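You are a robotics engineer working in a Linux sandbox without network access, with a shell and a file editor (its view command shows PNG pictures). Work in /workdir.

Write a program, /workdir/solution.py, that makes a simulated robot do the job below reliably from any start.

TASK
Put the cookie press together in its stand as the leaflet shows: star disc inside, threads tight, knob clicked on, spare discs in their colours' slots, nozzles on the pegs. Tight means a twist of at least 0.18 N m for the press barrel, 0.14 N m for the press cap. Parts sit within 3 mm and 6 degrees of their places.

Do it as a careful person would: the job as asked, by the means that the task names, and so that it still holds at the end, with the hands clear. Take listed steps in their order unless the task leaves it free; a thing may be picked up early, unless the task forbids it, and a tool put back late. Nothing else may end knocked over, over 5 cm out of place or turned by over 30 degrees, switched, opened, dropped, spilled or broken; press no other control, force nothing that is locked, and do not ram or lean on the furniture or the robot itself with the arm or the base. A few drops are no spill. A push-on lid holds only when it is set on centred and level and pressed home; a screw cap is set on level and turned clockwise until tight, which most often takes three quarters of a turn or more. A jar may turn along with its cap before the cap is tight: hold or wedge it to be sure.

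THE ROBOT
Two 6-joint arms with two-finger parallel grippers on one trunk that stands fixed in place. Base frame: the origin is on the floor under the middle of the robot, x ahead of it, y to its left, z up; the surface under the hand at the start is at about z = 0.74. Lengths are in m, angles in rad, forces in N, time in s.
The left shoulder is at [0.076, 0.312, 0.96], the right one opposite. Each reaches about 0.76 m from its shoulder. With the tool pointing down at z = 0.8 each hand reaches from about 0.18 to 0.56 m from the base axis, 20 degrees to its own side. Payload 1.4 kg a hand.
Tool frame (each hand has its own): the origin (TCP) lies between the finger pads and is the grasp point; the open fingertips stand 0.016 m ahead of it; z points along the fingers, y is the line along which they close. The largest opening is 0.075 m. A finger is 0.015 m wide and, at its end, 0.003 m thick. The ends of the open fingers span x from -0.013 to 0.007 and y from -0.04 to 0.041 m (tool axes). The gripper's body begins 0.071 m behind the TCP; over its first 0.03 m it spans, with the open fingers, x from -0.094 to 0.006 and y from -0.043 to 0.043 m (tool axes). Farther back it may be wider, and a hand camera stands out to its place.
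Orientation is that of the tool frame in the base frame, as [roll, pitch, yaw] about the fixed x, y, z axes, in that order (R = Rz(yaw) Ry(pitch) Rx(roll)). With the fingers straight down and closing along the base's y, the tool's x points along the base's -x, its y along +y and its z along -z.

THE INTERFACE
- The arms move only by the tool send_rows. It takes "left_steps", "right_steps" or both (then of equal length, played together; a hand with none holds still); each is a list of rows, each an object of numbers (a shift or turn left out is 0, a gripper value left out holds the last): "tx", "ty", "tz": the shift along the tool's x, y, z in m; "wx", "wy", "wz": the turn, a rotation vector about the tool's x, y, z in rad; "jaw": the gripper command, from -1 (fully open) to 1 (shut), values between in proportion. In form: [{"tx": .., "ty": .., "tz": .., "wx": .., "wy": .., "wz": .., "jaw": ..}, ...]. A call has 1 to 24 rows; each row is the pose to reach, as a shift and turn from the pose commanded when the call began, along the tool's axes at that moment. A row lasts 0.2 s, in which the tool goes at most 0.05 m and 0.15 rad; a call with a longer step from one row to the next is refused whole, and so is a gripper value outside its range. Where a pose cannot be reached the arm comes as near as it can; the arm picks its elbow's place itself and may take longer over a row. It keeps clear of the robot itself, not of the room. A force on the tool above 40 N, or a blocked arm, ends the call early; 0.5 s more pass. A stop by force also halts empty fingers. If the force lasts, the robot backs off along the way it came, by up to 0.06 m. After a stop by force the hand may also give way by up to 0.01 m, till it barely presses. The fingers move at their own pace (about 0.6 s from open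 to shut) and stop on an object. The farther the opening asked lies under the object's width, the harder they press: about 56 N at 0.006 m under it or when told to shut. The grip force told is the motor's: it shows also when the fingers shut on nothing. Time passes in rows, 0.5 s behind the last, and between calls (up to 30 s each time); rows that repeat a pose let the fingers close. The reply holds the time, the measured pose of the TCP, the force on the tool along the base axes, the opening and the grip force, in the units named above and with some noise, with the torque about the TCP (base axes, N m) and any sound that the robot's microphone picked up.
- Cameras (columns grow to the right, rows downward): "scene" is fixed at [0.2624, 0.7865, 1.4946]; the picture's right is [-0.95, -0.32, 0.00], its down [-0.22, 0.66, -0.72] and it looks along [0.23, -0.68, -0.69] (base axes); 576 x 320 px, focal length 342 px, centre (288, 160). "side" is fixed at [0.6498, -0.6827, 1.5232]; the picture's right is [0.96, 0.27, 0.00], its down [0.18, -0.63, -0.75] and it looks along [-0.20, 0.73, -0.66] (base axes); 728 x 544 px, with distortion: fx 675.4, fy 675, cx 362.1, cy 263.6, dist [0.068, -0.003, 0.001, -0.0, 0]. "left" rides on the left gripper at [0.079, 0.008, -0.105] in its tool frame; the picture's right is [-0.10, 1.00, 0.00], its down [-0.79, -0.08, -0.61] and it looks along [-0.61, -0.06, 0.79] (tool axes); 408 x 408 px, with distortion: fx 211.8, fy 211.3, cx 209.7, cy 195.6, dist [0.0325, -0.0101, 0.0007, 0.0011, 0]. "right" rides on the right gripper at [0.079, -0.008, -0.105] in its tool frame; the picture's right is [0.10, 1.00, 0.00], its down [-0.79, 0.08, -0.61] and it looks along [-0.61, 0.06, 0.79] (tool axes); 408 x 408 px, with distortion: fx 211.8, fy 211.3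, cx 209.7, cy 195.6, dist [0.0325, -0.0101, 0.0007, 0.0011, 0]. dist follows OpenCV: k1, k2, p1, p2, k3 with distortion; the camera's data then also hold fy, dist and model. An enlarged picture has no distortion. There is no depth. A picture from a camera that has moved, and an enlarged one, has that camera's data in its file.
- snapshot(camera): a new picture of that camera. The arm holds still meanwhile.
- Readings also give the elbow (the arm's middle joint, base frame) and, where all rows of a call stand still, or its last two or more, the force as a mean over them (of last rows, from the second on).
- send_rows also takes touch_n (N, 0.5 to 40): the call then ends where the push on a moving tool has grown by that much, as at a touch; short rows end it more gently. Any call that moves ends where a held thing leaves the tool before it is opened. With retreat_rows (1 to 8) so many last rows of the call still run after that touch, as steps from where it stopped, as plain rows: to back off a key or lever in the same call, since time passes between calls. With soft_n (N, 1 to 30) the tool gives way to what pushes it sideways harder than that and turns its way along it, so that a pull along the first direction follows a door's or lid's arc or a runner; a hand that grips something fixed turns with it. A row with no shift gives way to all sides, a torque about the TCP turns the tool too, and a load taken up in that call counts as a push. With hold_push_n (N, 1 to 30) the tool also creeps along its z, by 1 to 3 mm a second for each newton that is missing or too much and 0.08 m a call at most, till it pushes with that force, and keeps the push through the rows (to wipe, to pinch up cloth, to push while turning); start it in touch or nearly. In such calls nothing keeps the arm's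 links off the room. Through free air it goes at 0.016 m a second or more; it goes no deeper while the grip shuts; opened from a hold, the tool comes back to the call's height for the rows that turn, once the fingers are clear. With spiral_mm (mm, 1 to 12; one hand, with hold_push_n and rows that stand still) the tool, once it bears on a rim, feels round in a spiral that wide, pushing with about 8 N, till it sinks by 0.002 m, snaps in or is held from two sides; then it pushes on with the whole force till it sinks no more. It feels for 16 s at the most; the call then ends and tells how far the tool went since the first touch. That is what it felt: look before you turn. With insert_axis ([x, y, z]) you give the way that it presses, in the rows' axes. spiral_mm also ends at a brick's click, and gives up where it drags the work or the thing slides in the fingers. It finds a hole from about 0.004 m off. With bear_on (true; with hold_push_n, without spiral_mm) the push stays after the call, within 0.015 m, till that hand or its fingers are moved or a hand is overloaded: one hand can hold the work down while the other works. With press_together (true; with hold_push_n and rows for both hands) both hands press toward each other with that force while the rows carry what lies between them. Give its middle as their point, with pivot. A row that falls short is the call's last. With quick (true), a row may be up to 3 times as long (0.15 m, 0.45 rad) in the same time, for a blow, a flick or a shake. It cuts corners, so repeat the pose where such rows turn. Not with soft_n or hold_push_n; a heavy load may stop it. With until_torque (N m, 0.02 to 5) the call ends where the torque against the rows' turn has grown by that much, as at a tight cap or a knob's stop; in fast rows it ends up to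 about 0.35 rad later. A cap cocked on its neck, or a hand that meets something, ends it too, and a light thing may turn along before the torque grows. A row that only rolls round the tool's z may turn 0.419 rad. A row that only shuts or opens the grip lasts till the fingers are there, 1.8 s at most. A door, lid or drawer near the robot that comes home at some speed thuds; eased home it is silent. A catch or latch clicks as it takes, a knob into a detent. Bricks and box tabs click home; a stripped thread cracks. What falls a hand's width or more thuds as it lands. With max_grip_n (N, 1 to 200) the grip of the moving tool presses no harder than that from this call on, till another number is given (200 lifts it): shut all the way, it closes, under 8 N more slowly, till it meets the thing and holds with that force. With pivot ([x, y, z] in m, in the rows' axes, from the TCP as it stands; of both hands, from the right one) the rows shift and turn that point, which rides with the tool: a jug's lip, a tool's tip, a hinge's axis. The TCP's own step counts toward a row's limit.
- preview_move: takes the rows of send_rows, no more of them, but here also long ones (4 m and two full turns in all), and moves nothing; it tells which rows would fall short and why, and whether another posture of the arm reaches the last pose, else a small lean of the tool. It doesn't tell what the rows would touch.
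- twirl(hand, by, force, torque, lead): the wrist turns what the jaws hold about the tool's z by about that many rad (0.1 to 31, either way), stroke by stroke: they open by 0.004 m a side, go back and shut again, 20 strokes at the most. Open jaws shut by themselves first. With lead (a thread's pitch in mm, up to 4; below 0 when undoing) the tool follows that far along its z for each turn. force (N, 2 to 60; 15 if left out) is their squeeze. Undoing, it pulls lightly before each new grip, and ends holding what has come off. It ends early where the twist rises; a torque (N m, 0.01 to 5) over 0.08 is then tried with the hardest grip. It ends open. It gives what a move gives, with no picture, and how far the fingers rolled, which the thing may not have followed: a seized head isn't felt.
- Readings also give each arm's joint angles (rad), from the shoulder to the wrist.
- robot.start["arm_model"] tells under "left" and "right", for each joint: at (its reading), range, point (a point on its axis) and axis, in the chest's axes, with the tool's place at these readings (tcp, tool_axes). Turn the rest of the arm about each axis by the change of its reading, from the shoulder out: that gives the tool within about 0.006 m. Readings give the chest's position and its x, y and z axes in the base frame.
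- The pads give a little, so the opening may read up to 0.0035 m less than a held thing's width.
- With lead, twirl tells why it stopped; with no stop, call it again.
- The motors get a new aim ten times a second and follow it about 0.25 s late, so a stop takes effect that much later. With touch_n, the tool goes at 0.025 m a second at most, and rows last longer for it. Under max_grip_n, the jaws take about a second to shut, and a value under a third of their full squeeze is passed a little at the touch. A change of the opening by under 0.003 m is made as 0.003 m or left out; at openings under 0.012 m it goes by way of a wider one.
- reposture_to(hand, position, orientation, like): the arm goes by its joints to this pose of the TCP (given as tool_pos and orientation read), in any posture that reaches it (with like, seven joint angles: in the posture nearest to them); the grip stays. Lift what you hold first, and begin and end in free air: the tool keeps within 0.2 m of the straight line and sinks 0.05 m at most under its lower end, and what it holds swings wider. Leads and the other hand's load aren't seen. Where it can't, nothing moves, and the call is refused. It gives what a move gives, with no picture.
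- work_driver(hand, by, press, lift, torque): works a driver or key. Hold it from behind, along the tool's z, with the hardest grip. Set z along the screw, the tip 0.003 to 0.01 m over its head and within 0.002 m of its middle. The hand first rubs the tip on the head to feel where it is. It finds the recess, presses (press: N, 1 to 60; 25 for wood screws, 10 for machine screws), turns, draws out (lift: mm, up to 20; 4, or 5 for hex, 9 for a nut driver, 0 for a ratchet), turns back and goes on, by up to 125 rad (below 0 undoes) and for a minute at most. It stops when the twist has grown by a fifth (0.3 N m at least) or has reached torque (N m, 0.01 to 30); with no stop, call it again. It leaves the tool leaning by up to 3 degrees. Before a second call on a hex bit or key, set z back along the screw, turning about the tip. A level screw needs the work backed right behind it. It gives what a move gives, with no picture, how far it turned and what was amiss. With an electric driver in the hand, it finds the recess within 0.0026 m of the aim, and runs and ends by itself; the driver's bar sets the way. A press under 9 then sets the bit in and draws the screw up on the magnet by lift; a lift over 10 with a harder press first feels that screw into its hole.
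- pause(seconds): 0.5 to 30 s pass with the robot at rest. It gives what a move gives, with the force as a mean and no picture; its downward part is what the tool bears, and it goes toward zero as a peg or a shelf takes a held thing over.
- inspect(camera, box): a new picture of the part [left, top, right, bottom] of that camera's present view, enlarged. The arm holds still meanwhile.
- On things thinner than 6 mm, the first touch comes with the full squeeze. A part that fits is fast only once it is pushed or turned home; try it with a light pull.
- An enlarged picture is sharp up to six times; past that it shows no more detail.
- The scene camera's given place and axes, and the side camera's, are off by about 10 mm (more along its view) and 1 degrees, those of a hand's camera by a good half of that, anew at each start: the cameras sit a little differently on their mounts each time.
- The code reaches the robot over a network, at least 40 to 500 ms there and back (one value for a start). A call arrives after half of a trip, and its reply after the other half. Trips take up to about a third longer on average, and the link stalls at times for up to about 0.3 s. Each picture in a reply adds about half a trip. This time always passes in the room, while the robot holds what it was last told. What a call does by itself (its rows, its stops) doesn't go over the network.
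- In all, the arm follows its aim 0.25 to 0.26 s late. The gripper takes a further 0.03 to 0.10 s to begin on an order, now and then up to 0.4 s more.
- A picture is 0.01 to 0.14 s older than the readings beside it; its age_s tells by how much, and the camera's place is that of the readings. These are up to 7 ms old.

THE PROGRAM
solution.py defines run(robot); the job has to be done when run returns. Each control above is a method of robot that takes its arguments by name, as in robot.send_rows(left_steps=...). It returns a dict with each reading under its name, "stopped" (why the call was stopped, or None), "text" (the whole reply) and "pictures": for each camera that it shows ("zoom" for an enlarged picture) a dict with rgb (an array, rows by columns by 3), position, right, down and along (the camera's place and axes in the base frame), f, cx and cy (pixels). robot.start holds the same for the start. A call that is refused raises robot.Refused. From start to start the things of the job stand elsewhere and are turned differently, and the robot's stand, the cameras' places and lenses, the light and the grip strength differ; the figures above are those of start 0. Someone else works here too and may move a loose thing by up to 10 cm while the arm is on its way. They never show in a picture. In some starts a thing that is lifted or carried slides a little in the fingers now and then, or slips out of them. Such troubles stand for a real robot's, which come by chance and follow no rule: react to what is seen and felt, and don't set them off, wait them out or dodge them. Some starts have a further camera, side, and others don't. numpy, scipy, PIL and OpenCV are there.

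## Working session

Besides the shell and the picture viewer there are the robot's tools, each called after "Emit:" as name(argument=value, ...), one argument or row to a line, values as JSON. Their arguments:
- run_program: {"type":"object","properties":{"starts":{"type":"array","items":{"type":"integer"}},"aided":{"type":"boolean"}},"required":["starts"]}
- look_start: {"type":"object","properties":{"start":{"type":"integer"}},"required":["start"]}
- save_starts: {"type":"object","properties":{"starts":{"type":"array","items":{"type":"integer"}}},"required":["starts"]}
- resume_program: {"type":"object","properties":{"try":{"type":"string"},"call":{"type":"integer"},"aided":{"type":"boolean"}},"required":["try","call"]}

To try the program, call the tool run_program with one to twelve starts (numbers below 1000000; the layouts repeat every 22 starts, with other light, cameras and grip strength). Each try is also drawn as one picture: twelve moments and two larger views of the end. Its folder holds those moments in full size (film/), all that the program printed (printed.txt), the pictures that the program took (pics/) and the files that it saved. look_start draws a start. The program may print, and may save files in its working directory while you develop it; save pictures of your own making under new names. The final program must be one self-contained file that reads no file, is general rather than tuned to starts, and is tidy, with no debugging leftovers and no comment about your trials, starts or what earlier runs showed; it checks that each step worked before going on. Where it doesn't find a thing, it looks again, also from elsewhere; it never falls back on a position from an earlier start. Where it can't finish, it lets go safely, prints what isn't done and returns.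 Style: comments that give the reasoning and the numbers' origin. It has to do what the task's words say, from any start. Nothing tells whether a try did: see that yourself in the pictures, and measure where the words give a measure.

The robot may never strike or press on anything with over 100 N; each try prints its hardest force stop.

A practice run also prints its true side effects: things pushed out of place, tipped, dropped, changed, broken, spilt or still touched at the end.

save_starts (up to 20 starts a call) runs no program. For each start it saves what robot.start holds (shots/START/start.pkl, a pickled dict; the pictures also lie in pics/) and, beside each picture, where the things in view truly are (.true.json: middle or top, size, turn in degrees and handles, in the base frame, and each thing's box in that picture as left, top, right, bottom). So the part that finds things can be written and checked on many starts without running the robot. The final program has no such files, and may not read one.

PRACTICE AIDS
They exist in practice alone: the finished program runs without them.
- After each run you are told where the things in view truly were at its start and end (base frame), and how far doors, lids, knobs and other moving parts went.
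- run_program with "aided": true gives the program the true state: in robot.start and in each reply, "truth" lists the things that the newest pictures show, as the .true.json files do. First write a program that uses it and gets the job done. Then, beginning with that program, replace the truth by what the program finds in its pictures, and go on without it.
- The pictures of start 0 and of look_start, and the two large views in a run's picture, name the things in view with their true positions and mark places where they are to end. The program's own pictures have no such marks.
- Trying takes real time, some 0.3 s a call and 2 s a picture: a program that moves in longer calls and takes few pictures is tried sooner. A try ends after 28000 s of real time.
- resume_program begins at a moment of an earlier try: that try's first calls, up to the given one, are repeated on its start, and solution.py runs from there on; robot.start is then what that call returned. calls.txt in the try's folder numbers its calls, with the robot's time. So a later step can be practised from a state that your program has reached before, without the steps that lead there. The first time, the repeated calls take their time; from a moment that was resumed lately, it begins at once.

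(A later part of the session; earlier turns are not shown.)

```bash
cd /workdir; cat src/80_job.py
```

```text
# --------------------------------------------------------------------------
# The job.
# --------------------------------------------------------------------------

@dataclass
class Seat:
    pose: np.ndarray  # in the stand's frame
    entry: float  # mm above where it is let go, at which a part is clear of what it goes into
    guided: float  # mm above there from which it is guided, and is pressed instead of steered
    guides: tuple = ()  # the parts that it meets on its way in
    push: float = LIGHT
    snaps: bool = False
    sink: float = 0  # mm that it sinks after it is let go
    twist: float = 0  # N m, from the task
    wrench: list = None  # the grips to screw it by

    @property
    def rise(self):
        """How far above its place the hand must be able to hold the part."""
        return self.entry * MM + 0.02


# In the order of the leaflet's steps.
SEATS = {
    **{f"{colour} disc": Seat(on_edge(SLOT_X, y, DECK), 14, 2) for colour, y in zip(("red", "blue", "green"), SLOT_YS)},
    **{name: Seat(shift(x * MM, y * MM, DECK * MM), 13, 4) for name, (x, y) in zip(NOZZLES, PEGS)},
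    "ring": Seat(shift(z=DECK * MM), 8, 2),
    # The ring has no room for fingers beside the disc, so that is let go in its mouth.
    "star disc": Seat(shift(z=21 * MM), 0, 0, ("ring",), push=0, sink=23),
    "barrel": Seat(shift(z=23 * MM), 9, 2, ("ring",), sink=6.5, twist=0.18, wrench=side_grips(48, 72, 6, 0, (-90, 90))),
    "plunger": Seat(shift(z=23.3 * MM), 85, 81, ("barrel",), FIRM),
    "cap": Seat(shift(z=96 * MM), 35, 3, ("plunger", "barrel"), sink=5.5, twist=0.14,
                wrench=side_grips(58, 9, 9, 0, (-90, 90))),
    "knob": Seat(shift(z=124 * MM), 12, 5, ("plunger",), FIRM, snaps=True),
}
PRESS = [*SEATS][6:]  # each of these goes onto the one before
ENCLOSED = {"star disc": "barrel", "plunger": "barrel", "barrel": "cap"}  # hardly to be seen once that part is on
PATIENCE = 6  # setbacks with one part before it is given up


class Job:
    def __init__(self, robot):
        self.troubles = Setback, robot.Refused, ValueError  # the last where there is nothing to choose from
        self.bench = Bench(robot)
        self.calibration = Calibration(self.bench)
        self.survey = Survey(self.bench)
        self.planner = Planner(self.bench)
        self.eyes = Eyes(self.bench)
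        self.hands = Hands(self.bench, self.planner, self.eyes)
        self.done, self.setbacks = set(), Counter()
        self.arrow = 0  # how clearly the barrel's arrow was read

    def seat(self, name, above=0.0):
        pose = shift(z=above * MM) @ self.bench.things["stand"].pose @ SEATS[name].pose
        return Thing(name, KINDS[name].shape, pose)

    def sits(self, name, across, above, tilt):
        """Whether a part is at its seat, within so many millimetres and degrees."""
        if name not in self.bench.things:
            return False
        step = KINDS[name].offset(self.seat(name), self.bench.things[name]) / spread(1, 1, 1, 1)
        return np.hypot(*step[:2]) < across and -5 < step[2] < above and np.linalg.norm(step[3:]) < tilt

    def take_stock(self):
        """Find the things, and see whether what was done still holds."""
        things = self.bench.things
        self.calibration.run()
        self.survey.look_round()
        things.update({name: self.seat(name) for name in self.done})
        if not self.bench.loads():  # a held part hides too much
            things.pop("towel", None)
            for name in KINDS:
                if not {name, ENCLOSED.get(name)} <= self.done:
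                    self.survey.find_part(name, self.seat(name).pose)
                if name in self.done and self.sits(name, 5, 5, 15):
                    things[name] = self.seat(name)
                elif name in self.done:
                    self.done.remove(name)
                    if name in PRESS and self.done & {*PRESS[2:]}:
                        self.setbacks[name] = PATIENCE  # screwed parts cannot be taken one by one
            self.survey.find_towel()
            self.arrow = 0
            if "barrel" in things and "barrel" not in self.done:
                others = self.bench.around("barrel")
                self.heed_arrow(sum(arrow_sense(view, things["barrel"], others) for view in self.survey.views))
        self.bench.explored, self.survey.views = True, []

    def heed_arrow(self, sense):
        """The barrel's ends look alike; only its printed arrow tells which is to be up."""
        self.arrow = abs(sense)
        if sense < 0:
            self.bench.things["barrel"] = upended(self.bench.things["barrel"])

    def seek_arrow(self, arm):
        """Look from both sides where the barrel lies; in the hand, look at what was underneath."""
        if arm:
            self.hands.show_barrel(arm)
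            self.arrow = 1
        for sign in (1, -1):
            if not self.arrow:
                barrel = self.bench.things["barrel"]
                self.bench.park_both()
                self.heed_arrow(self.eyes.arrow_from(barrel, sign * unit(np.cross(barrel.axis, UP))))

    def bring(self, target):
        """Get a part into a hand in which it can go to its target. Returns that arm."""
        for _ in range(8):
            arm = self.bench.holder()
            if not arm and target.name not in self.bench.things:
                raise Setback(f"the {target.name} is not to be seen")
            if target.name == "barrel" and not self.arrow:
                self.seek_arrow(arm)
            start = hold_of(arm) if arm else self.bench.things[target.name]
            steps, cost = self.planner.plan(start, target, SEATS[target.name].rise, 0.3 * max(self.setbacks[target.name] - 1, 0))
            note("plan", target.name, cost, *map(show, steps))
            if not steps:
                break
            if steps[0] is target:
                return arm
            if not arm:
                self.hands.take(steps[0], start)
            elif isinstance(steps[0], Hold):
                self.hands.pass_over(start, steps[0])
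            else:
                self.hands.set_down(arm, steps[0])
        raise Setback(f"no way to get the {target.name} to its place")

    def insert(self, name):
        seat = SEATS[name]
        goal = self.seat(name, seat.sink)
        if seat.push == FIRM and self.sits(name, 6, seat.guided + 2, 12):
            # A push fit that has begun to take must not be lifted: the press would come along.
            arm = self.regrip(self.eyes.examine(name), goal)
            tool = displaced(arm.load, KINDS[name].offset(arm.load, goal)).pose @ inverse(arm.held.pose)
            point = arm.held.pose[:3, 3]
        else:
            arm = self.bring(goal)
            tool, point = self.hands.line_up(arm, goal, seat, [self.seat(guide) for guide in seat.guides])
        if seat.push == FIRM:
            try:
                home = self.hands.lower(arm, tool, point, seat)
            finally:
                self.hands.let_go(arm)
            if seat.snaps and not home:
                raise Setback(f"the {name} does not click")
        elif seat.push:
            if not self.hands.lower(arm, tool, point, seat):
                self.eyes.check_load(arm, self.eyes.watching(arm.load))
                if arm.load.middle[2] > goal.middle[2] + 3 * MM:
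                    raise Setback(f"the {name} does not go in")
            self.hands.let_go(arm)
        else:
            arm.creep(tool, point, -UP)
            self.hands.let_go(arm)
            self.bench.things[name] = self.seat(name)

    def regrip(self, thing, goal):
        """Take hold of a part where it is, in a way that also suits its goal. Returns that arm."""
        holds = [Hold(arm, grip) for arm in self.bench.arms for grip in KINDS[thing.name].grips]
        hold = min(holds, key=lambda hold: self.planner.stance(hold, thing)[1] + self.planner.stance(hold, goal)[1])
        self.hands.seize(hold, thing)
        return hold.arm

    def fit(self, name):
        """Do a part's step of the leaflet, going on from wherever that has got to."""
        seat = SEATS[name]
        loose = seat.sink * (seat.twist > 0) + 2.5
        if self.sits(name, 6, loose + 4, 15):
            self.eyes.examine(name)
        if seat.snaps or not self.sits(name, 3, loose, 6):
            self.insert(name)
            self.eyes.examine(name)
        note("INSERTED", name, KINDS[name].offset(self.seat(name), self.bench.things[name]) / spread(1, 1, 1, 1), tr(name, "stand"))
        if seat.twist and self.sits(name, 4, loose, 6):
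            self.hands.screw(self.seat(name, seat.sink / 2), seat.wrench, seat.twist)
            self.bench.things[name] = self.seat(name)
            self.eyes.examine(name)
            note("SCREWED", name, KINDS[name].offset(self.seat(name), self.bench.things[name]) / spread(1, 1, 1, 1), tr(name, "stand"))
        if not self.sits(name, 3, 2.5, 6):  # the task's limits
            raise Setback(f"the {name} does not sit right")
        self.bench.things[name] = self.seat(name)
        self.done.add(name)

    def back_off(self):
        """Get the hands clear after a setback. Every second time, start afresh with a held part."""
        for arm in self.bench.arms:
            if arm.width < EMPTY:
                arm.held = None
        for arm in sorted(self.bench.arms, key=lambda arm: arm.held is not None):
            with suppress(*self.troubles):
                if len(self.bench.loads()) == 2:
                    self.hands.let_go(arm)
                elif arm.clearance(arm.q[None], arm.width, self.bench.obstacles(arm), arm.held) < 0.015:
                    arm.glide(LIFT * UP if arm.held else rotate(arm.tool, STANDOFF[:3, 3]), PADS)
                if arm.held and self.setbacks[arm.held.name] in ((2, 4) if KINDS[arm.held.name].steady else ()) + (PATIENCE,):
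                    self.hands.put_aside(arm)

    def pending(self):
        """The steps that are left and can be tried; a part that is in a hand goes first."""
        names = [name for name in SEATS if name not in self.done and self.setbacks[name] < PATIENCE]
        names = [name for name in names if name not in PRESS or self.done >= {*PRESS[:PRESS.index(name)]}]
        held = [load.name for load in self.bench.loads()]
        return [name for name in names if name in held or not held]

    def run(self):
        """Take stock and do what is left, till a fresh look shows that nothing is left."""
        while self.setbacks["survey"] < PATIENCE:
            step = "survey"
            try:
                self.take_stock()
                if not self.pending():
                    break
                while self.pending():
                    step = self.pending()[0]
                    note(checkpoint(self, step))
                    self.fit(step)
                self.setbacks[step] += 1
            except self.troubles as trouble:
                print(f"Setback: {trouble}")
                note("SETBACK", step, trouble, traceback.extract_tb(trouble.__traceback__)[-4:])
                self.setbacks[step] += 1
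                self.back_off()
        for arm in self.bench.arms * 2:
            with suppress(*self.troubles):
                if arm.held:
                    self.hands.put_aside(arm)
                self.bench.park(arm)
        missing = [name for name in SEATS if name not in self.done]
        print(f"Not done: {', '.join(missing)}" if missing else "The cookie press is put together.")


def run(robot):
    Job(robot).run()
```

```bash
cd /workdir; cat src/35_kinds.py src/40_bench.py src/45_calibration.py
```

```text
# --------------------------------------------------------------------------
# What is known of each kind of part: how it may lie and how it may be held.
# --------------------------------------------------------------------------

PLAY = 11 * MM  # how much wider than a part the fingers open


@dataclass(eq=False)
class Grip:
    tool: np.ndarray  # in the part's frame
    width: float
    cost: float = 0.0

    @property
    def opening(self):
        return min(self.width + PLAY, OPEN)


def side_grips(width, height, depth, cost=0.0, leans=(-180, 180)):
    """Grips across the axis; the pads touch `depth` ahead of the TCP, the tips are at 16."""
    return [Grip(shift(z=height * MM) @ ry(np.pi - lean * DEG) @ shift(z=-depth * MM), width * MM, cost)
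            for lean in np.arange(*leans, 7.5)]


def end_grip(length, depth, cost=0.0):
    """A grip along the axis, which lies `depth` ahead of the TCP."""
    return Grip(shift(z=length * MM / 2) @ rx(np.pi / 2) @ shift(z=-depth * MM), length * MM, cost)


def upended(thing):
    return thing.at(thing.pose @ shift(*thing.shape.middle) @ rx(np.pi) @ shift(*-thing.shape.middle))


def resting(shape, tilt):
    """The pose of a tilted shape that lies on z = 0 with its middle over the origin."""
    pose = ry(tilt * DEG) @ rz(np.pi / 2) @ shift(*-shape.middle)
    return shift(z=-carry(pose, shape.corners)[:, 2].min()) @ pose


@dataclass(eq=False)
class Kind:
    shape: Shape
    colours: tuple
    rests: tuple  # tilts at which it comes to rest: the usual ones, then the others
    steady: tuple  # tilts at which it may be set down on the table
    squeeze: float  # N
    grips: list
    sides: int = 36
    reversible: bool = False

    @cached_property
    def turns(self):
        """The turns that leave the part as it is."""
        spins = Thing("spins", self.shape, rz(np.arange(self.sides) * 2 * np.pi / self.sides))
        return np.vstack([spins.pose, upended(spins).pose]) if self.reversible else spins.pose

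    def offset(self, part, goal):
        """The shortest step, about its middle, that lays a part on a goal."""
        goals = goal.pose @ self.turns
        turns = swing(part.axis, goals[:, :3, 2]) if self.sides > 6 else step_between(part.pose, goals)[:, 3:]
        return np.r_[goal.middle - part.middle, turns[dot(turns, turns).argmin()]]


def disc_kind(colour):
    grips = [end_grip(2, 23), *side_grips(47, 1, 11.5, 0.1, (-90, 90)), *side_grips(47, 1, 15, 0.6, (0, 1))]
    return Kind(DISC, (colour,), ((0,), (25, 90)), (), 20, grips, reversible=True)


def nozzle_kind():
    """Its cylinder is just long enough for two hands: one from the tip's side, one from the base's."""
    grips = [grip for depth, cost in ((11, 0), (13.5, 0.4))
             for grip in side_grips(25, 13, depth, cost, (-60, 60)) + side_grips(25, 4.5, depth + 0.5, cost, (60, 300))]
    return Kind(NOZZLE, STEEL, ((0,), (106,)), (0, 106), 15, [*grips, end_grip(42, 12, 1.5)])


STEEL = ("wood", "grey", "black")  # whatever it mirrors
NOZZLES = ["first nozzle", "second nozzle", "third nozzle"]
# The big ones come first, since they hide the others. The push fits need a hard squeeze.
KINDS = {
    "barrel": Kind(BARREL, STEEL, ((90,), (0, 76)), (0, 90), 30, side_grips(48, 62, 3) + side_grips(48, 42, 6, 0.1)),
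    "plunger": Kind(PLUNGER, STEEL, ((0,), (99,)), (0, 99), 50, side_grips(9, 100, 7) + side_grips(9, 55, 10)),
    "ring": Kind(RING, STEEL, ((0, 180), (90,)), (0,), 25,
                 side_grips(58, 19, 10, 0, (-90, 90)) + side_grips(58, 7, 10, 0, (90, 270)), sides=6),
    "cap": Kind(CAP, STEEL, ((0, 180), (18, 90, 162)), (0,), 25,
                side_grips(58, 12, 9, 0, (-90, 90)) + side_grips(58, 5, 9, 0, (90, 270))),
    "red disc": disc_kind("red"), "green disc": disc_kind("green"), "blue disc": disc_kind("blue"),
    "star disc": disc_kind("yellow"),
    "knob": Kind(KNOB, ("black",), ((0, 180), (58, 90)), (0,), 45, side_grips(38, 18, 5) + side_grips(38, 16, 11, 0.3)),
    **dict.fromkeys(NOZZLES, nozzle_kind()),
}


# --------------------------------------------------------------------------
# The bench: what stands where, and how the arms get about in it.
# --------------------------------------------------------------------------

# The robot's plinth and mast, and bounds beyond which the room may have walls.
SURROUNDINGS = Thing("surroundings", Shape([
    prism(rectangle(350, 900, -25), 0, 170), turned([(60, 170), (60, 900)]), prism(rectangle(500, 2000, 1150), 0, 900),
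    *(prism(rectangle(2000, 500, 0, y), 0, 900) for y in (-1050, 1050))]), shift(z=TABLE))
# Until the parts are found, the hands keep above the tallest (the plunger on its board).
UNEXPLORED = Thing("unexplored", Shape([prism(rectangle(700, 1600, 650), 0, 140),
                                        prism(rectangle(300, 1600, 830), 0, 400)]), shift(z=TABLE))
TRANSIT_MARGIN = 18 * MM  # a moving hand trails its aim by about a centimetre


def joint_distance(a, b):
    """About how far the hand travels, in metres."""
    return np.linalg.norm((a - b) * (0.5, 0.5, 0.4, 0.25, 0.17, 0.1), axis=-1)


def cheapest_path(costs, true_cost, patience):
    """Cheapest way from node 0 to node 1 and its cost; the guessed costs are checked only as needed."""
    checked = set()
    for _ in range(patience):
        totals, before = dijkstra(costs, indices=0, return_predecessors=True)
        if np.isinf(totals[1]):
            break
        path = [1]
        while path[0] != 0:
            path.insert(0, before[path[0]])
        for edge in sorted(set(zip(path, path[1:])) - checked, key=min):
            guess, costs[edge] = costs[edge], true_cost(*edge)
            checked.add(edge)
            if costs[edge] > guess + 0.02:
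                break
        else:
            return path, totals[1]
    return [], np.inf


class Bench:
    def __init__(self, robot):
        readings = dict(robot.start)
        self.arms = [Arm(robot, side, readings) for side in ("left", "right")]
        self.things, self.explored = {}, False
        self.random = np.random.default_rng(0)

    def other(self, arm):
        return self.arms[arm is self.arms[0]]

    def around(self, *names):
        """All things but the named ones."""
        return [thing for name, thing in self.things.items() if name not in names]

    def beside(self, name):
        """All that may hide the named thing, held parts too."""
        return [*self.around(name), *(load for load in self.loads() if load.name != name)]

    def holder(self):
        return next((arm for arm in self.arms if arm.held), None)

    def loads(self):
        return [arm.load for arm in self.arms if arm.held]

    def obstacles(self, arm):
        other = self.other(arm)
        return [*self.around(), SURROUNDINGS, *other.body(), *([other.load] if other.held else []),
                *([] if self.explored else [UNEXPLORED])]

    def route(self, arm, goal, width):
        """Corners of a free joint path, or None. The detours raise the hand or draw it back."""
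        ends = np.array([arm.q, goal])
        obstacles = self.obstacles(arm)
        room = arm.clearance(ends, width, obstacles, arm.held)

        def true_cost(i, j):
            line = np.linspace(nodes[i], nodes[j], int(lengths[i, j] / 0.012) + 3)
            # Near its ends, a path need not have more room than they have.
            wanted = (room - 1 * MM + 0.15 * joint_distance(line[:, None], ends)).min(1).clip(None, TRANSIT_MARGIN)
            lack = np.zeros(len(line))
            for k in (1, 2, 0):
                lack[k::3] = (wanted[k::3] - arm.clearance(line[k::3], width, obstacles, arm.held)).clip(0)
                if (lack > 1 * MM + wanted.clip(0) / 2).any():
                    return np.inf
            return lengths[i, j] + 4 * MM * (lack.max() / MM) ** 2

        escapes = np.vstack([*(ends - lift * np.eye(6)[1] for lift in (0.1, 0.22, 0.4)),
                             arm.model.solve(arm.model.tool(ends) @ shift(z=-0.08))])
        for extra in (0, 12, 30, 100):
            scattered = self.random.choice(escapes, extra) + self.random.normal(0, 0.25, (extra, 6))
            nodes = np.vstack([escapes, scattered, OUTER_LOOKOUT])
            nodes = nodes[arm.model.slack(nodes) > 0]
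            nodes = np.vstack([ends, nodes[arm.clearance(nodes, width, obstacles, arm.held) > 5 * MM]])
            lengths = joint_distance(nodes[:, None], nodes) + 0.02
            path, _ = cheapest_path(lengths.copy(), true_cost, 40 + 3 * extra)
            if path:
                return nodes[path]
        return None

    def go(self, arm, goal, width=None):
        """Move an arm through free air, opening or narrowing its fingers on the way."""
        if arm.model.slack(goal) < -0.05:
            raise Setback(f"the {arm.side} arm does not reach")
        if joint_distance(arm.q, goal) > 3 * MM or width is not None:
            self.go_to_any(arm, [goal], width)

    def go_to_any(self, arm, goals, width):
        for goal in goals:
            corners = self.route(arm, goal, max(arm.width, width or 0))
            if corners is not None:
                return arm.follow(corners, 0.045, width)
        raise Setback(f"no free way for the {arm.side} arm")

    def park(self, arm):
        if joint_distance(arm.q, OUTER_LOOKOUT) > 0.03:
            self.go(arm, OUTER_LOOKOUT)

    def park_both(self):
        with suppress(Setback):  # the right arm may have to make way first
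            self.park(self.arms[0])
        self.park(self.arms[1])
        self.park(self.arms[0])

    def panorama(self, arm, posture=None):
        if posture is not None:
            self.park(self.other(arm))
            self.go(arm, posture, None if arm.held else 0.0)  # shut fingers hide less
        arm.model.trim(np.eye(4))
        return arm.panorama([*self.other(arm).body(), *self.loads()])

    def viewpoints(self, arm, point, near, far, count=3000):
        """Postures in which a point lies in the half of the picture that the fingers leave free."""
        uniform = self.random.uniform
        cameras = (shift(*point) @ rz(uniform(-np.pi, np.pi, count)) @ ry(uniform(5, 65, count) * DEG)
                   @ shift(z=uniform(near, far, count)) @ rx(np.pi) @ rz(uniform(-np.pi, np.pi, count))
                   @ rx(-uniform(18, 26, count) * DEG) @ ry(uniform(-12, 12, count) * DEG))
        postures = arm.model.solve(cameras @ inverse(arm.model.mount))
        postures = postures[arm.model.slack(postures) > 0.08]
        return postures[arm.clearance(postures, OPEN, self.obstacles(arm), arm.held) > TRANSIT_MARGIN]

    def vantages(self, arm, thing, far, taste, keep_off=()):
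        """The best viewpoints of a thing and their merits; `taste` rates the directions toward the camera."""
        point = thing.middle - 0.025 * UP  # so that what it stands on shows too
        choice = self.viewpoints(arm, point, 0.22, far, 8000)
        choice = choice[arm.clearance(choice, OPEN, keep_off) > TRANSIT_MARGIN]
        sights = arm.model.camera(choice)[:, :3, 3] - point
        merits = taste(unit(sights)) - np.linalg.norm(sights, axis=1) - 0.3 * joint_distance(choice, arm.q)
        blockers = [*self.other(arm).body(), *self.around(thing.name)]
        shortlist = np.argsort(-merits)[:120:3]
        for i in shortlist:
            merits[i] -= 2 * np.any([other.hides(point + sights[i], thing.corners) for other in blockers], axis=0).mean()
        best = shortlist[np.argsort(-merits[shortlist])[:4]]
        return choice[best], merits[best]

    def face(self, thing, taste):
        """Bring the empty hand that can do so best to look at a thing. Returns its arm."""
        options = {arm: self.vantages(arm, thing, 0.45, taste) for arm in self.arms if not arm.held}
        arm = max(options, key=lambda arm: options[arm][1].max(initial=-np.inf))
        self.go_to_any(arm, options[arm][0], 0.0)
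        return arm


# --------------------------------------------------------------------------
# Calibration. The readings are off by degrees and the fits are good to half
# a millimetre, so each arm is measured against the stand before it works.
# --------------------------------------------------------------------------

class Calibration:
    def __init__(self, bench):
        self.bench = bench
        self.sightings = {arm: [] for arm in bench.arms}

    def find_mount(self, arm):
        """Place the camera by the look of its own fingers."""
        fingers = Thing("fingers", finger_outline(arm.width), arm.tool)
        view = arm.look(carry(arm.tool, fingers.shape.edges[:, :3]), 8 * MM)
        view.blockers = []
        found = match([view], fingers, spread(5, 5, 0.5, 0.5))
        note("mount", arm.side, found.score, step_between(np.eye(4), inverse(arm.tool) @ found.thing.pose) / spread(1, 1, 1, 1))
        if found.score > 0.55:
            arm.model.mount = inverse(arm.model.skew) @ inverse(found.thing.pose) @ view.pose

    def add(self, arm, view, found):
        """Keep the stand's pose as the camera saw it, and how sure that is."""
        seen = inverse(view.pose) @ found.thing.pose @ shift(*STAND.middle)
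        axes = np.kron(np.eye(2), view.pose[:3, :3])
        doubt = np.linalg.inv(axes.T @ found.information @ axes + np.diag(spread(20, 20, 5, 5) ** -2))
        # The model leaves about 0.4 mm and 0.1 degrees at the camera unexplained.
        lever = about(-seen[:3, 3])
        doubt += lever * spread(0.4, 0.4, 0.1, 0.1) ** 2 @ lever.T
        self.sightings[arm].append((arm.q, seen, np.linalg.inv(np.linalg.cholesky(doubt))))

    def misfits(self, arm):
        if not self.sightings[arm]:
            return np.zeros((0, 6))
        q, seen, weight = map(np.array, zip(*self.sightings[arm]))
        expected = inverse(arm.model.camera(q)) @ self.bench.things["stand"].pose @ shift(*STAND.middle)
        return np.einsum("nij,nj->ni", weight, step_between(seen, expected))

    def fit(self):
        """Both arms' errors and the stand's place on the table, from all sightings."""
        arms, stand = self.bench.arms, self.bench.things["stand"]

        def residuals(guess):
            stand.pose = shift(*guess[:2] * 0.01, TABLE) @ rz(guess[2] * DEG)
            for arm, errors in zip(arms, guess[3:].reshape(2, -1)):
                arm.model.set_errors(errors * Kinematics.DOUBT)
            misfits = np.vstack([self.misfits(arm) for arm in arms])
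            # A sighting that is far off was a false match, and counts less.
            return np.r_[guess[3:], (misfits / (1 + dot(misfits, misfits)[:, None] / 25) ** 0.35).ravel()]

        guess = np.r_[stand.pose[:2, 3] / 0.01, heading(stand.pose) / DEG,
                      np.ravel([arm.model.errors / Kinematics.DOUBT for arm in arms])]
        residuals(least_squares(residuals, guess, method="lm", xtol=1e-4, ftol=1e-4).x)

    def sight(self, arm):
        """Look at the stand from where the arm is."""
        stand = self.bench.things["stand"]
        doubt = max(1.0, 5 * 0.6 ** len(self.sightings[arm]))
        view = arm.look(stand.corners, 12 * MM * doubt, others=self.bench.other(arm).body())
        found = match([view], stand, about(view.eye - stand.middle) * spread(3, 3, 0.9, 0.9) * doubt)
        found = match([view], found.thing, spread(3, 3, 2, 1))
        note("sight", arm.side, found.score, found.count, step_between(stand.pose, found.thing.pose) / spread(1, 1, 1, 1))
        if found.score > 0.45 and found.count > 150:
            self.add(arm, view, found)
            self.fit()

    def measure(self, arm):
        """Sight the stand from postures that differ as much as possible."""
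        choice = self.bench.viewpoints(arm, self.bench.things["stand"].middle, 0.24, 0.45)
        tour = [arm.q]
        for _ in range(9):
            tour.append(choice[np.linalg.norm(choice[:, None] - tour, axis=2).min(1).argmax()])
        tour[0] = OUTER_LOOKOUT
        while tour:
            self.bench.go(arm, tour.pop(joint_distance(np.array(tour), arm.q).argmin()))
            self.sight(arm)
        note("misfits", np.linalg.norm(self.misfits(arm), axis=1), arm.model.errors / np.r_[spread(1, 1, 1, 1), np.full(10, DEG), spread(1, 1, 1, 1)])

    def first_sight(self, arm):
        """Search a panorama for the stand, whose tilt and distance may seem well off."""
        for posture in (INNER_LOOKOUT, OUTER_LOOKOUT, (INNER_LOOKOUT + OUTER_LOOKOUT) / 2):
            view = self.bench.panorama(arm, posture)
            for guess in scan([view], "stand", STAND, (0,), 1)[:30]:
                freedom = np.c_[np.diag(spread(6, 6, 3, 4)), np.r_[0.05 * (view.eye - guess.middle), 0, 0, 0]]
                found = match([view], match([view], guess, freedom).thing, spread(3, 3, 2, 1))
                if found.score > SURE and found.count > 200:
                    note("first sight", found.score, found.count, found.thing.middle * 1000, heading(found.thing.pose) / DEG)
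                    self.bench.things.setdefault("stand", found.thing)
                    self.add(arm, view, found)
                    return self.fit()
        raise Setback("the stand is not to be seen")

    def run(self):
        """Measure each arm that has not yet had sightings enough."""
        arms = [arm for arm in self.bench.arms if len(self.sightings[arm]) < 8]
        for arm in arms:
            if not self.sightings[arm] and arm.width > OPEN / 2:
                self.find_mount(arm)
            self.bench.park(arm)
        for arm in arms:
            self.first_sight(arm)
            self.measure(arm)
```

```bash
cd /workdir; cat src/50_survey.py src/60_planner.py src/65_eyes.py
```

```text
# --------------------------------------------------------------------------
# Finding things: shapes are slid over the table in panoramas from both hands.
# --------------------------------------------------------------------------

REACH = ((0.24, 0.76), (-0.5, 0.68))  # the part of the table that is searched
COARSE, FINE = 9 * MM, 4 * MM  # pitch of the search for the furniture and for the parts
# Log of red over green, of blue over green, and of the brightness over the table's.
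HUES = {"red": (0.9, -0.29, -1.3), "green": (-0.45, -0.75, -0.7), "blue": (-0.26, 0.14, -0.8),
        "yellow": (0.18, -0.9, 0.1), "wood": (0.17, -0.33, -0.2), "grey": (0.01, -0.1, 0), "black": (0, -0.06, -0.9)}
SURE, LIKELY = 0.66, 0.48  # credit of a find; a shape on the wrong thing gets about 0.3


def grid(xs, ys):
    return np.array([(x, y, 0.0) for x in xs for y in ys])


def hues_at(view, points):
    red, green, blue = view.sample(view.project(points)[None])[0].T
    offsets = np.c_[red - green, blue - green, green - np.median(view.tones[::9, ::9, 1])][:, None] - [*HUES.values()]
    return np.array([*HUES])[np.linalg.norm(offsets * (1, 1, 0.35), axis=2).argmin(1)]  # shade counts little


def scan(views, name, shape, tilts, sides, others=()):
    """The likeliest places of a shape, the best first. Parts may also lie on the boards and the stand."""
    kind = KINDS.get(name)
    pitch = FINE if kind else COARSE
    # From one heading to the next, the shape's ends move by about two pitches.
    rests = [rz(turn - np.pi / sides) @ (resting(shape, tilt) if kind else np.eye(4)) for tilt in tilts
             for turn in np.arange(0, 2 * np.pi / (1 if tilt % 180 else sides), 2.4 * pitch / shape.radius)]
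    slides = grid(*[pitch * np.arange(-7, 8)] * 2)
    slabs = [Thing(o.name, Shape(o.shape.solids[:1]), o.pose) for o in others if kind and o.name in ("stand", *BOARDS)]
    found = []
    for cell in grid(*(np.arange(low + 7 * pitch, high + 7 * pitch, 15 * pitch) for low, high in REACH)):
        places = cell + slides + TABLE * UP
        for slab in slabs:
            places[slab.distance(places + 3 * MM * UP, 0.01) < 0, 2] = slab.corners[:, 2].max()
        free = np.all([other.distance(places + 5 * MM * UP, 0.01) > 0 for other in others], axis=0)
        shown = [free & view.shows(places + 0.015 * UP, others) for view in views]
        if kind and not any(np.isin(hues_at(view, places + 0.015 * UP)[seen], kind.colours).sum() > 3
                            for view, seen in zip(views, shown)):
            continue
        for rest in rests:
            hits, looks = np.zeros(len(places)), 0.5  # a place that one view alone shows counts less
            for view, seen in zip(views, shown):
                trace = Trace(view, Thing(name, shape, shift(*places[seen].mean(0)) @ rest)) if seen.any() else None
                if trace and trace.count > 10:
                    some = slice(None, None, trace.count // 45 + 1)
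                    pixels = view.project(trace.points[some] + (places[seen] - places[seen].mean(0))[:, None])
                    hits[seen] += view.nearness(pixels, trace.sectors[some], 1.2 * pitch * trace.scale).mean(1)
                    looks = looks + seen
            best = np.argmax(hits / looks)
            found.append(((hits / looks)[best], Thing(name, shape, shift(*places[best]) @ rest)))
    return [thing for _, thing in sorted(found, key=lambda entry: -entry[0])]


def distinct(things, count):
    """The first few things that are not just the same guess again."""
    kept = []
    for thing in things:
        if all(np.abs(thing.corners - other.corners).max() > 15 * MM for other in kept):
            kept.append(thing)
        if len(kept) == count:
            break
    return kept


def arrow_sense(view, barrel, others):
    """How much better the barrel's print fits with its arrow along z than against it, -1 to 1."""
    barrel = match([view], barrel, spread(1.5, 1.5, 1, 1), others).thing
    angle, z = np.meshgrid(np.arange(-120, 121, 2), np.arange(10, 75.1, 0.5))
    normals = rz(angle.ravel() * DEG + np.arctan2(*carry(inverse(barrel.pose), view.eye)[1::-1]))[:, :3, 0]
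    points = carry(barrel.pose, (24 * normals + z.reshape(-1, 1) * UP) * MM)
    shown = (dot(rotate(barrel.pose, normals), unit(view.eye - points)) > 0.25) & view.shows(points, others)
    unrolled = view.sample(view.project(points).reshape(*z.shape, 2))[..., 1]
    ink = cv2.morphologyEx(unrolled, cv2.MORPH_BLACKHAT, np.ones((25, 1))).clip(0, 0.4) * shown.reshape(z.shape)
    # The print: nine lines of a scale, long and short in turn, under a triangle.
    line = (z - 22.7) / 4.2
    scale = (np.abs(line - line.round().clip(0, 8)) < 0.13) & (np.abs(angle) < 29 - 14 * (line.round() % 2))
    triangle = (z > 61) & (np.abs(angle) < 1.8 * (70.5 - z))
    stamp = cv2.GaussianBlur(np.float32(0.7 * scale + triangle), (0, 0), 1)[4:-4, 44:-44]
    along, against = (cv2.matchTemplate(ink, way, cv2.TM_CCOEFF_NORMED).max() for way in (stamp, stamp[::-1].copy()))
    note("arrow", along, against)
    return along - against if max(along, against) > 0.55 else 0.0


class Survey:
    LEVEL = spread(7, 0.3, 0.1, 3)  # freedom of a thing that can only slide on the table

    def __init__(self, bench):
        self.bench, self.views = bench, []

    def credit(self, thing, others):
        """How well the panoramas bear a thing out; each may be off by a millimetre."""
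        if any(other.shape is thing.shape and np.linalg.norm(other.middle - thing.middle) < 0.012 for other in others):
            return 0.0
        matches = [match([view], thing, spread(1, 1, 1, 1), others) for view in self.views]
        credit = sum(found.score * found.count for found in matches) / (sum(found.count for found in matches) + 5)
        credit *= min(sum(Trace(view, thing, others).share for view in self.views) / 1.1, 1)  # a glimpse proves little
        if thing.name not in KINDS:
            return credit
        colours, skin = KINDS[thing.name].colours, carry(thing.pose, thing.shape.skin)
        hues = np.concatenate([hues_at(view, 0.85 * skin + 0.15 * thing.middle)[view.shows(skin, [thing, *others])]
                               for view in self.views])
        # A wrong colour rules a part out, and a colour that no other part has speaks for it.
        return min(2 * np.isin(hues, colours).sum() / (len(hues) + 1), 1) * (credit + 0.15 * (len(colours) == 1))

    def best_of(self, guesses, freedom):
        """The credit of the guess that fits best, and that guess fitted."""
        ranks = [(0.0, None)]
        for guess in guesses:
            others = self.bench.around(guess.name)
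            thing = match(self.views, guess, freedom, others).thing
            sunk = guess.corners[:, 2].min() - thing.corners[:, 2].min()  # into what it should lie on
            ranks.append((self.credit(thing, others) - 0.03 * max(sunk / MM - 4, 0), thing))
        note("  guesses", np.sort([rank[0] for rank in ranks[1:]])[::-1] * 100)
        return max(ranks, key=lambda rank: rank[0])

    def find(self, name, shape, hints, rests, sides, freedom):
        """Try where a thing was or should be, then search for it. Returns the best guess and its credit."""
        last = [self.bench.things.pop(name).pose] if name in self.bench.things else []
        best = self.best_of([Thing(name, shape, pose) for pose in (*last, *hints)], freedom)
        for tilts in rests:
            if best[0] < SURE:
                guesses = distinct(scan(self.views, name, shape, tilts, sides, self.bench.around()), 8)
                best = max(best, self.best_of(guesses, freedom), key=lambda rank: rank[0])
        if best[0] > LIKELY:
            self.bench.things[name] = best[1]
        note("found", name, best[0], best[1] and (best[1].middle * 1000), best[1] and best[1].axis * 10)
        return best

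    def register(self, view):
        """Mend a panorama's pose by the stand, if that shows in it."""
        stand = self.bench.things["stand"]
        freedom = about(view.eye - stand.middle) * spread(0.7, 0.7, 0.2, 0.2)
        found = match([view], stand, freedom, self.bench.around("stand"))
        if found.score > LIKELY:
            view.pose = stand.pose @ inverse(found.thing.pose) @ view.pose
        return view

    def look_round(self):
        """Take new panoramas, and find in them what the hands have to keep clear of."""
        bench, self.views = self.bench, []
        bench.park_both()
        bench.explored = False
        self.views = [bench.panorama(arm, q) for arm in bench.arms for q in (INNER_LOOKOUT, OUTER_LOOKOUT)]
        if self.find("stand", STAND, [], [(0,)], 1, self.LEVEL)[0] < LIKELY:
            raise Setback("the stand is not to be seen")
        self.views = [self.register(view) for view in self.views]
        self.find("leaflet", LEAFLET, [], [(0,)], 4, self.LEVEL)  # it faces the robot, to be read
        for name in BOARDS:
            self.find(name, PLAIN_BOARD, [], [(0,)], 4, self.LEVEL)
        # The slotted board is the one, and lies the way, in which its holders show.
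        holders = [Thing(name, HOLDERS, bench.things[name].pose @ rz(turn * DEG))
                   for name in BOARDS if name in bench.things for turn in (0, 90, 180, 270)]
        for thing in sorted(holders, key=lambda thing: self.credit(thing, []))[-1:]:
            bench.things[thing.name] = Thing(thing.name, SLOTTED_BOARD, thing.pose)

    def look_closer(self, thing):
        """Add a panorama of a thing, from near by and from a new side."""
        earlier = unit(np.array([view.eye for view in self.views]) - thing.middle)
        arm = self.bench.face(thing, lambda sights: -2 * (sights @ earlier.T).max(1))
        self.views.append(self.register(self.bench.panorama(arm)))
        self.bench.park(arm)

    def find_part(self, name, seat):
        kind = KINDS[name]
        hints = [seat, *(board.pose @ rack for board in self.bench.around() for rack in RACKS
                         if board.shape is SLOTTED_BOARD and kind.shape is DISC)]
        for enough in (0.58, 0.52, LIKELY, 0):
            credit, guess = self.find(name, kind.shape, hints, kind.rests, kind.sides, spread(3, 2, 5, 6))
            if credit >= enough:
                break
            # With no clue, look behind the tall things: at the far side, left and right.
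            far_side = Thing(name, kind.shape, shift(0.6, 0.25 * (-1) ** len(self.views), TABLE + 0.02))
            self.look_closer(guess if credit > 0.4 else far_side)
            hints += [guess.pose] if guess else []

    def find_towel(self):
        """The towel has no fixed shape; it is what lies between the blue stripes."""
        self.bench.things.pop("towel", None)
        points = grid(*(np.arange(low - 0.05, high + 0.05, 6 * MM) for low, high in REACH)) + (TABLE + 0.02) * UP
        stripes = []
        for view in self.views:
            blue = points[view.frames(points) & (hues_at(view, points) == "blue")]
            stripes.append(blue[view.shows(view.drop(view.project(blue), TABLE + 1 * MM), self.bench.around())])
        stripes = np.vstack(stripes)[:, :2]
        apart = np.linalg.norm(stripes[:, None] - stripes, axis=2)
        stripes = stripes[((apart < 0.012).sum(1) > 5) & ((apart < 0.15).sum(1) > len(stripes) / 4)]  # no strays
        if len(stripes) > 50:
            self.bench.things["towel"] = Thing("towel", Shape([prism(stripes / MM, 0, 50)]), shift(z=TABLE))


# --------------------------------------------------------------------------
# Planning. Most places can be reached only with a leaning hand, and a part
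# may lie the wrong way round. So the way of a part is searched for among all
# its grips, with stops on the table and passes from hand to hand.
# Costs are in units of one such change of grip.
# --------------------------------------------------------------------------

STANDOFF = shift(z=-40 * MM)  # a hand comes and goes along its fingers
LIFT = 30 * MM  # a part is lifted so far straight up, at least, before it is carried off
NOTCH = 8 * DEG  # a thread is turned in such steps, so that its stop is felt in time


def stances(arm, tools, opening, obstacles, rise=LIFT):
    """Postures for some tool poses, and their costs for want of reach and room."""
    there, before, above = (arm.model.solve(poses) for poses in (tools, tools @ STANDOFF, shift(z=rise) @ tools))
    slack = np.min([arm.model.slack(q) for q in (there, before, above)], axis=0)
    room, fit = np.ones(len(tools)), slack > 0.03
    for q in (there, before):
        if fit.any():
            room[fit] = np.minimum(room[fit], arm.clearance(q[fit], opening, obstacles))
            fit &= room > -2 * MM
    costs = ((0.25 - slack) / 0.2).clip(0) ** 2 + ((4 * MM - room) / (3.5 * MM)).clip(0) ** 2
    # Among equals, take the one with the most to spare. An upright hand sees and presses best.
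    costs += 0.1 * (1 - slack.clip(0, 1)) + 0.1 * np.abs(tools[:, 2, 1]) + 0.4 * (1 + tools[:, 2, 2])
    return there, np.where(fit, costs, np.inf)


@dataclass(eq=False)
class Hold:
    arm: Arm
    grip: Grip


class Planner:
    def __init__(self, bench):
        self.bench = bench

    def stance(self, hold, thing, rise=LIFT):
        """The best posture in which to hold a thing where it is, and its cost."""
        tools = thing.pose @ KINDS[thing.name].turns @ hold.grip.tool
        obstacles = [*self.bench.around(thing.name), thing, SURROUNDINGS]
        postures, costs = stances(hold.arm, tools, hold.grip.opening, obstacles, rise)
        return postures[costs.argmin()], costs.min()

    def sweep(self, thing, grips):
        """An arm and its tool's poses, half a notch apart, for a long and easy clockwise stroke."""
        count, options = round(2 * np.pi / NOTCH), []
        for arm, grip in itertools.product(self.bench.arms, grips):
            tools = thing.pose @ rz(-np.arange(3 * count) * NOTCH / 2) @ grip.tool
            postures, costs = stances(arm, tools[:2 * count:2], OPEN, [*self.bench.around(), SURROUNDINGS])
            for notches in (6, 10, 14):
                spans = (np.arange(count)[:, None] + np.arange(notches + 1)) % count
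                moves = np.nan_to_num(np.abs(np.diff(postures[spans], axis=1)))
                # The less the big joints move, the less their friction jerks the part.
                totals = costs[spans].max(1) + 7 / notches + 2.5 * moves[..., :3].sum(2).mean(1) + 9 * (moves.max((1, 2)) > 0.5)
                first = totals.argmin()
                options.append((totals[first], arm, tools[2 * first:2 * (first + notches) + 1]))
        cost, arm, tools = min(options, key=lambda option: option[0])
        note("sweep", cost, arm.side, len(tools), angle_between(tools[0, :3, 2], -UP) / DEG)
        if np.isinf(cost):
            raise Setback(f"no hand can turn the {thing.name}")
        return arm, tools

    @cached_property
    def offers(self):
        """For each arm, easy postures with the hand in the free air between the arms."""
        random, count = self.bench.random, 30000
        tools = shift(*random.uniform((0.3, -0.15, TABLE + 0.14), (0.5, 0.15, TABLE + 0.3), (count, 3)).T)
        tools[:, :3, :3] = Rotation.random(count, random).as_matrix()
        postures = {arm: arm.model.solve(tools) for arm in self.bench.arms}
        return {arm: q[arm.model.slack(q) > 0.2] for arm, q in postures.items()}

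    def meeting(self, name, giver, taker):
        """Postures of both arms for passing a part, or None."""
        part = Thing(name, KINDS[name].shape, shift(z=2))
        hand = [part, *(link for width in (giver.grip.width, giver.grip.opening)
                        for link in hand_at(part.pose @ giver.grip.tool, width))]
        grips = KINDS[name].turns @ taker.grip.tool
        room, apart = (np.min([room_about(link.shape, part.pose @ grips @ link.pose, things)
                               for link in hand_at(np.eye(4), width)], axis=0)
                       for width, things in ((taker.grip.opening, hand), (taker.grip.width, hand[1:])))
        grips = grips[(room > 3 * MM) & (apart > max(5 * MM, apart.max() - 2 * MM))][:6]
        if not len(grips):
            return None
        offers = self.offers[giver.arm]
        tools = giver.arm.model.tool(offers)[:, None] @ inverse(giver.grip.tool) @ grips
        postures = np.stack([taker.arm.model.solve(tools @ back) for back in (np.eye(4), STANDOFF)], axis=2)
        slack = np.minimum(taker.arm.model.slack(postures).min(2), giver.arm.model.slack(offers)[:, None])
        things = [*self.bench.around(name), SURROUNDINGS]
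        for i, j in zip(*np.unravel_index(np.argsort(-slack, axis=None)[:12], slack.shape)):
            links = giver.arm.body(offers[i])[3:]
            if (slack[i, j] > 0.15 and giver.arm.clearance(offers[i:i + 1], OPEN, things) > TRANSIT_MARGIN
                    and taker.arm.clearance(postures[i, j], OPEN, things + links).min() > TRANSIT_MARGIN):
                return offers[i], postures[i, j, 0]
        return None

    def stops(self, name, tilts):
        """The part set down on the barest spots before each arm and between them."""
        kind, stops = KINDS[name], []
        for side in (0.22, 0, -0.22):
            spots = np.array([(x, side + y, TABLE) for x in np.arange(0.27, 0.45, 0.015)
                              for y in np.arange(-0.09, 0.1, 0.015)])
            room = np.min([thing.distance(spots + 5 * MM * UP, 0.1) for thing in self.bench.around(name)], axis=0)
            best = np.argmax(room - 0.2 * np.hypot(spots[:, 0] - 0.4 + 0.05 * (side == 0), spots[:, 1] - side))
            for tilt in tilts if room[best] > kind.shape.radius else ():
                stops += [Thing(name, kind.shape, shift(*spots[best]) @ rz(turn * DEG) @ resting(kind.shape, tilt))
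                          for turn in range(0, 360, 45 if tilt % 180 else 360)]
        return stops

    def plan(self, start, seat, rise, whim):
        """The holds and stops that bring a part from a place, or out of a hold, to its seat.

        With some whim the grips cost a random extra, so that a way that failed is not just repeated.
        """
        kind = KINDS[seat.name]
        holds = [Hold(arm, grip) for arm in self.bench.arms for grip in kind.grips]
        nodes = [start, seat, *holds, *self.stops(seat.name, kind.steady)]
        held = [i for i, node in enumerate(nodes) if isinstance(node, Hold)]
        tools = np.array([kind.turns @ nodes[i].grip.tool for i in held])
        left = np.array([nodes[i].arm is self.bench.arms[0] for i in held])
        rises = [rise if node is seat else LIFT for node in nodes]

        # First guess the costs, without the obstacles. Hands meet best from opposite sides.
        costs = np.full((len(nodes), len(nodes)), np.inf)
        facing = np.einsum("ik,jnk->ijn", tools[:, 0, :3, 2], tools[:, :, :3, 2]).min(2)
        costs[np.ix_(held, held)] = np.where((left[:, None] != left) & (facing < 0.2), 1.7 + 0.4 * facing, np.inf)
        for i in set(range(len(nodes))) - set(held):
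            for arm, own in zip(self.bench.arms, (left, ~left)):
                guesses = stances(arm, (nodes[i].pose @ tools[own]).reshape(-1, 4, 4), PLAY, [], rises[i])[1]
                costs[i, np.compress(own, held)] = guesses.reshape(own.sum(), -1).min(1)
        costs = np.minimum(costs, costs.T)
        # A part that is laid on its side may roll, so standing it up is better.
        fees = np.array([node.grip.cost if isinstance(node, Hold) else 1.4 - 0.4 * node.axis[2] for node in nodes])
        fees[1] = 0
        fees[held] += whim * (1 + np.sin(0.6 * np.array(held) + self.bench.random.uniform(0, 7)))

        def true_cost(i, j):
            if i in held and j in held:
                return fees[j] + costs[i, j] if self.meeting(seat.name, nodes[i], nodes[j]) else np.inf
            hold, place = (i, j) if i in held else (j, i)
            return fees[j] + self.stance(nodes[hold], nodes[place], rises[place])[1]

        path, cost = cheapest_path(costs + fees, true_cost, 500)
        return [nodes[i] for i in path[1:]], cost


# --------------------------------------------------------------------------
# Close looks, to guide the hands.
# --------------------------------------------------------------------------

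class Eyes:
    def __init__(self, bench):
        self.bench = bench

    def spot(self, arms, thing, freedom, margin=8 * MM, points=None):
        """Look at a thing from where the arms are. Returns it at its fitted pose."""
        points, others = thing.corners if points is None else points, self.bench.beside(thing.name)
        views = [arm.look(points, margin, others=self.bench.other(arm).body()) for arm in arms]
        found = match(views, thing, freedom, others)
        note("spot", thing.name, len(arms), found.score, found.count, step_between(thing.pose, found.thing.pose) / spread(1, 1, 1, 1), thing=found.thing, views=len(arms))
        if found.score < 0.55:  # it may have slid, rolled or been moved farther than was thought
            views = [arm.look(points, margin + 20 * MM, others=self.bench.other(arm).body()) for arm in arms]
            steps = self.bench.random.normal(0, 2.5, (20, 6)) @ (np.diag(freedom) if freedom.ndim == 1 else freedom.T)
            best = max((match(views, displaced(thing, step), freedom, others) for step in steps),
                       key=lambda other: other.score * min(other.count / (found.count + 1), 1))
            found = best if best.score > max(0.55, found.score + 0.12) else found
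            note("wider", thing.name, best.score, best.count, step_between(thing.pose, best.thing.pose) / spread(1, 1, 1, 1), thing=best.thing, views=len(arms))
        if found.score < 0.4:
            raise Setback(f"the {thing.name} is not where it should be")
        return found.thing

    def check_load(self, arm, arms=None):
        """See how the part sits in the fingers; it can slide and pivot between the pads."""
        load = arm.load
        wobble = 4 if load.shape is DISC and arm.width > 0.02 else 1.5  # a disc held by its rim
        freedom = np.kron(np.eye(2), arm.tool[:3, :3]) * np.r_[3 * MM, 1 * MM, 3 * MM, np.radians([wobble, 6, wobble])]
        load = self.spot(arms or [arm], load, about(carry(arm.tool, PADS) - load.middle) @ freedom)
        arm.held = load.at(inverse(arm.tool) @ load.pose)

    def register(self, arm, point):
        """Trim an arm's model so that it sees the stand, near a point, right where it is."""
        stand = self.bench.things["stand"]
        point = np.r_[point[:2], stand.middle[2]]
        arm.model.trim(np.eye(4))
        if Trace(arm.field(), stand, [*self.bench.beside("stand"), *arm.body()[:2], arm.palm_front()]).count > 60:
            seen = self.spot([arm], stand, about(point - stand.middle) * spread(2.5, 2, 0.4, 0.6), 0.08, point[None])
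            arm.model.trim(stand.pose @ inverse(seen.pose))

    def watching(self, thing):
        """The arms whose cameras have a thing in near view."""
        return [arm for arm in self.bench.arms
                if np.linalg.norm(arm.field().eye - thing.middle) < 0.37 and arm.field().frames(thing.middle, 15)]

    def watch(self, helper, thing, postures=()):
        """Bring a camera to look at a thing, crosswise to the other arm's and clear of its postures."""
        other = self.bench.other(helper)
        sight = unit(other.field().eye - thing.middle)
        choice, _ = self.bench.vantages(helper, thing, 0.34, lambda sights: np.abs(np.cross(sights, sight)[:, 2]),
                                        [link for q in postures for link in other.body(q)])
        if len(choice):
            self.bench.go_to_any(helper, choice, 0.0)

    def arrow_from(self, barrel, side):
        """Look for the barrel's arrow from one side. Returns its sense along the barrel's z, or 0."""
        arm = self.bench.face(barrel, lambda sights: 3 * sights @ side)
        view = arm.look(barrel.corners, 10 * MM, others=self.bench.other(arm).body())
        self.bench.park(arm)
        others = self.bench.around("barrel")
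        return arrow_sense(view, match([view], barrel, spread(4, 3, 2, 3), others).thing, others)

    def examine(self, name):
        """Measure a part on the stand with both cameras."""
        thing = self.bench.things[name]
        for arm in self.bench.arms:
            if arm not in self.watching(thing):
                self.watch(arm, thing)
        for arm in self.watching(thing):
            self.register(arm, thing.middle)
        self.bench.things[name] = self.spot(self.watching(thing), thing, spread(1.5, 3, 3, 3))
        return self.bench.things[name]
```

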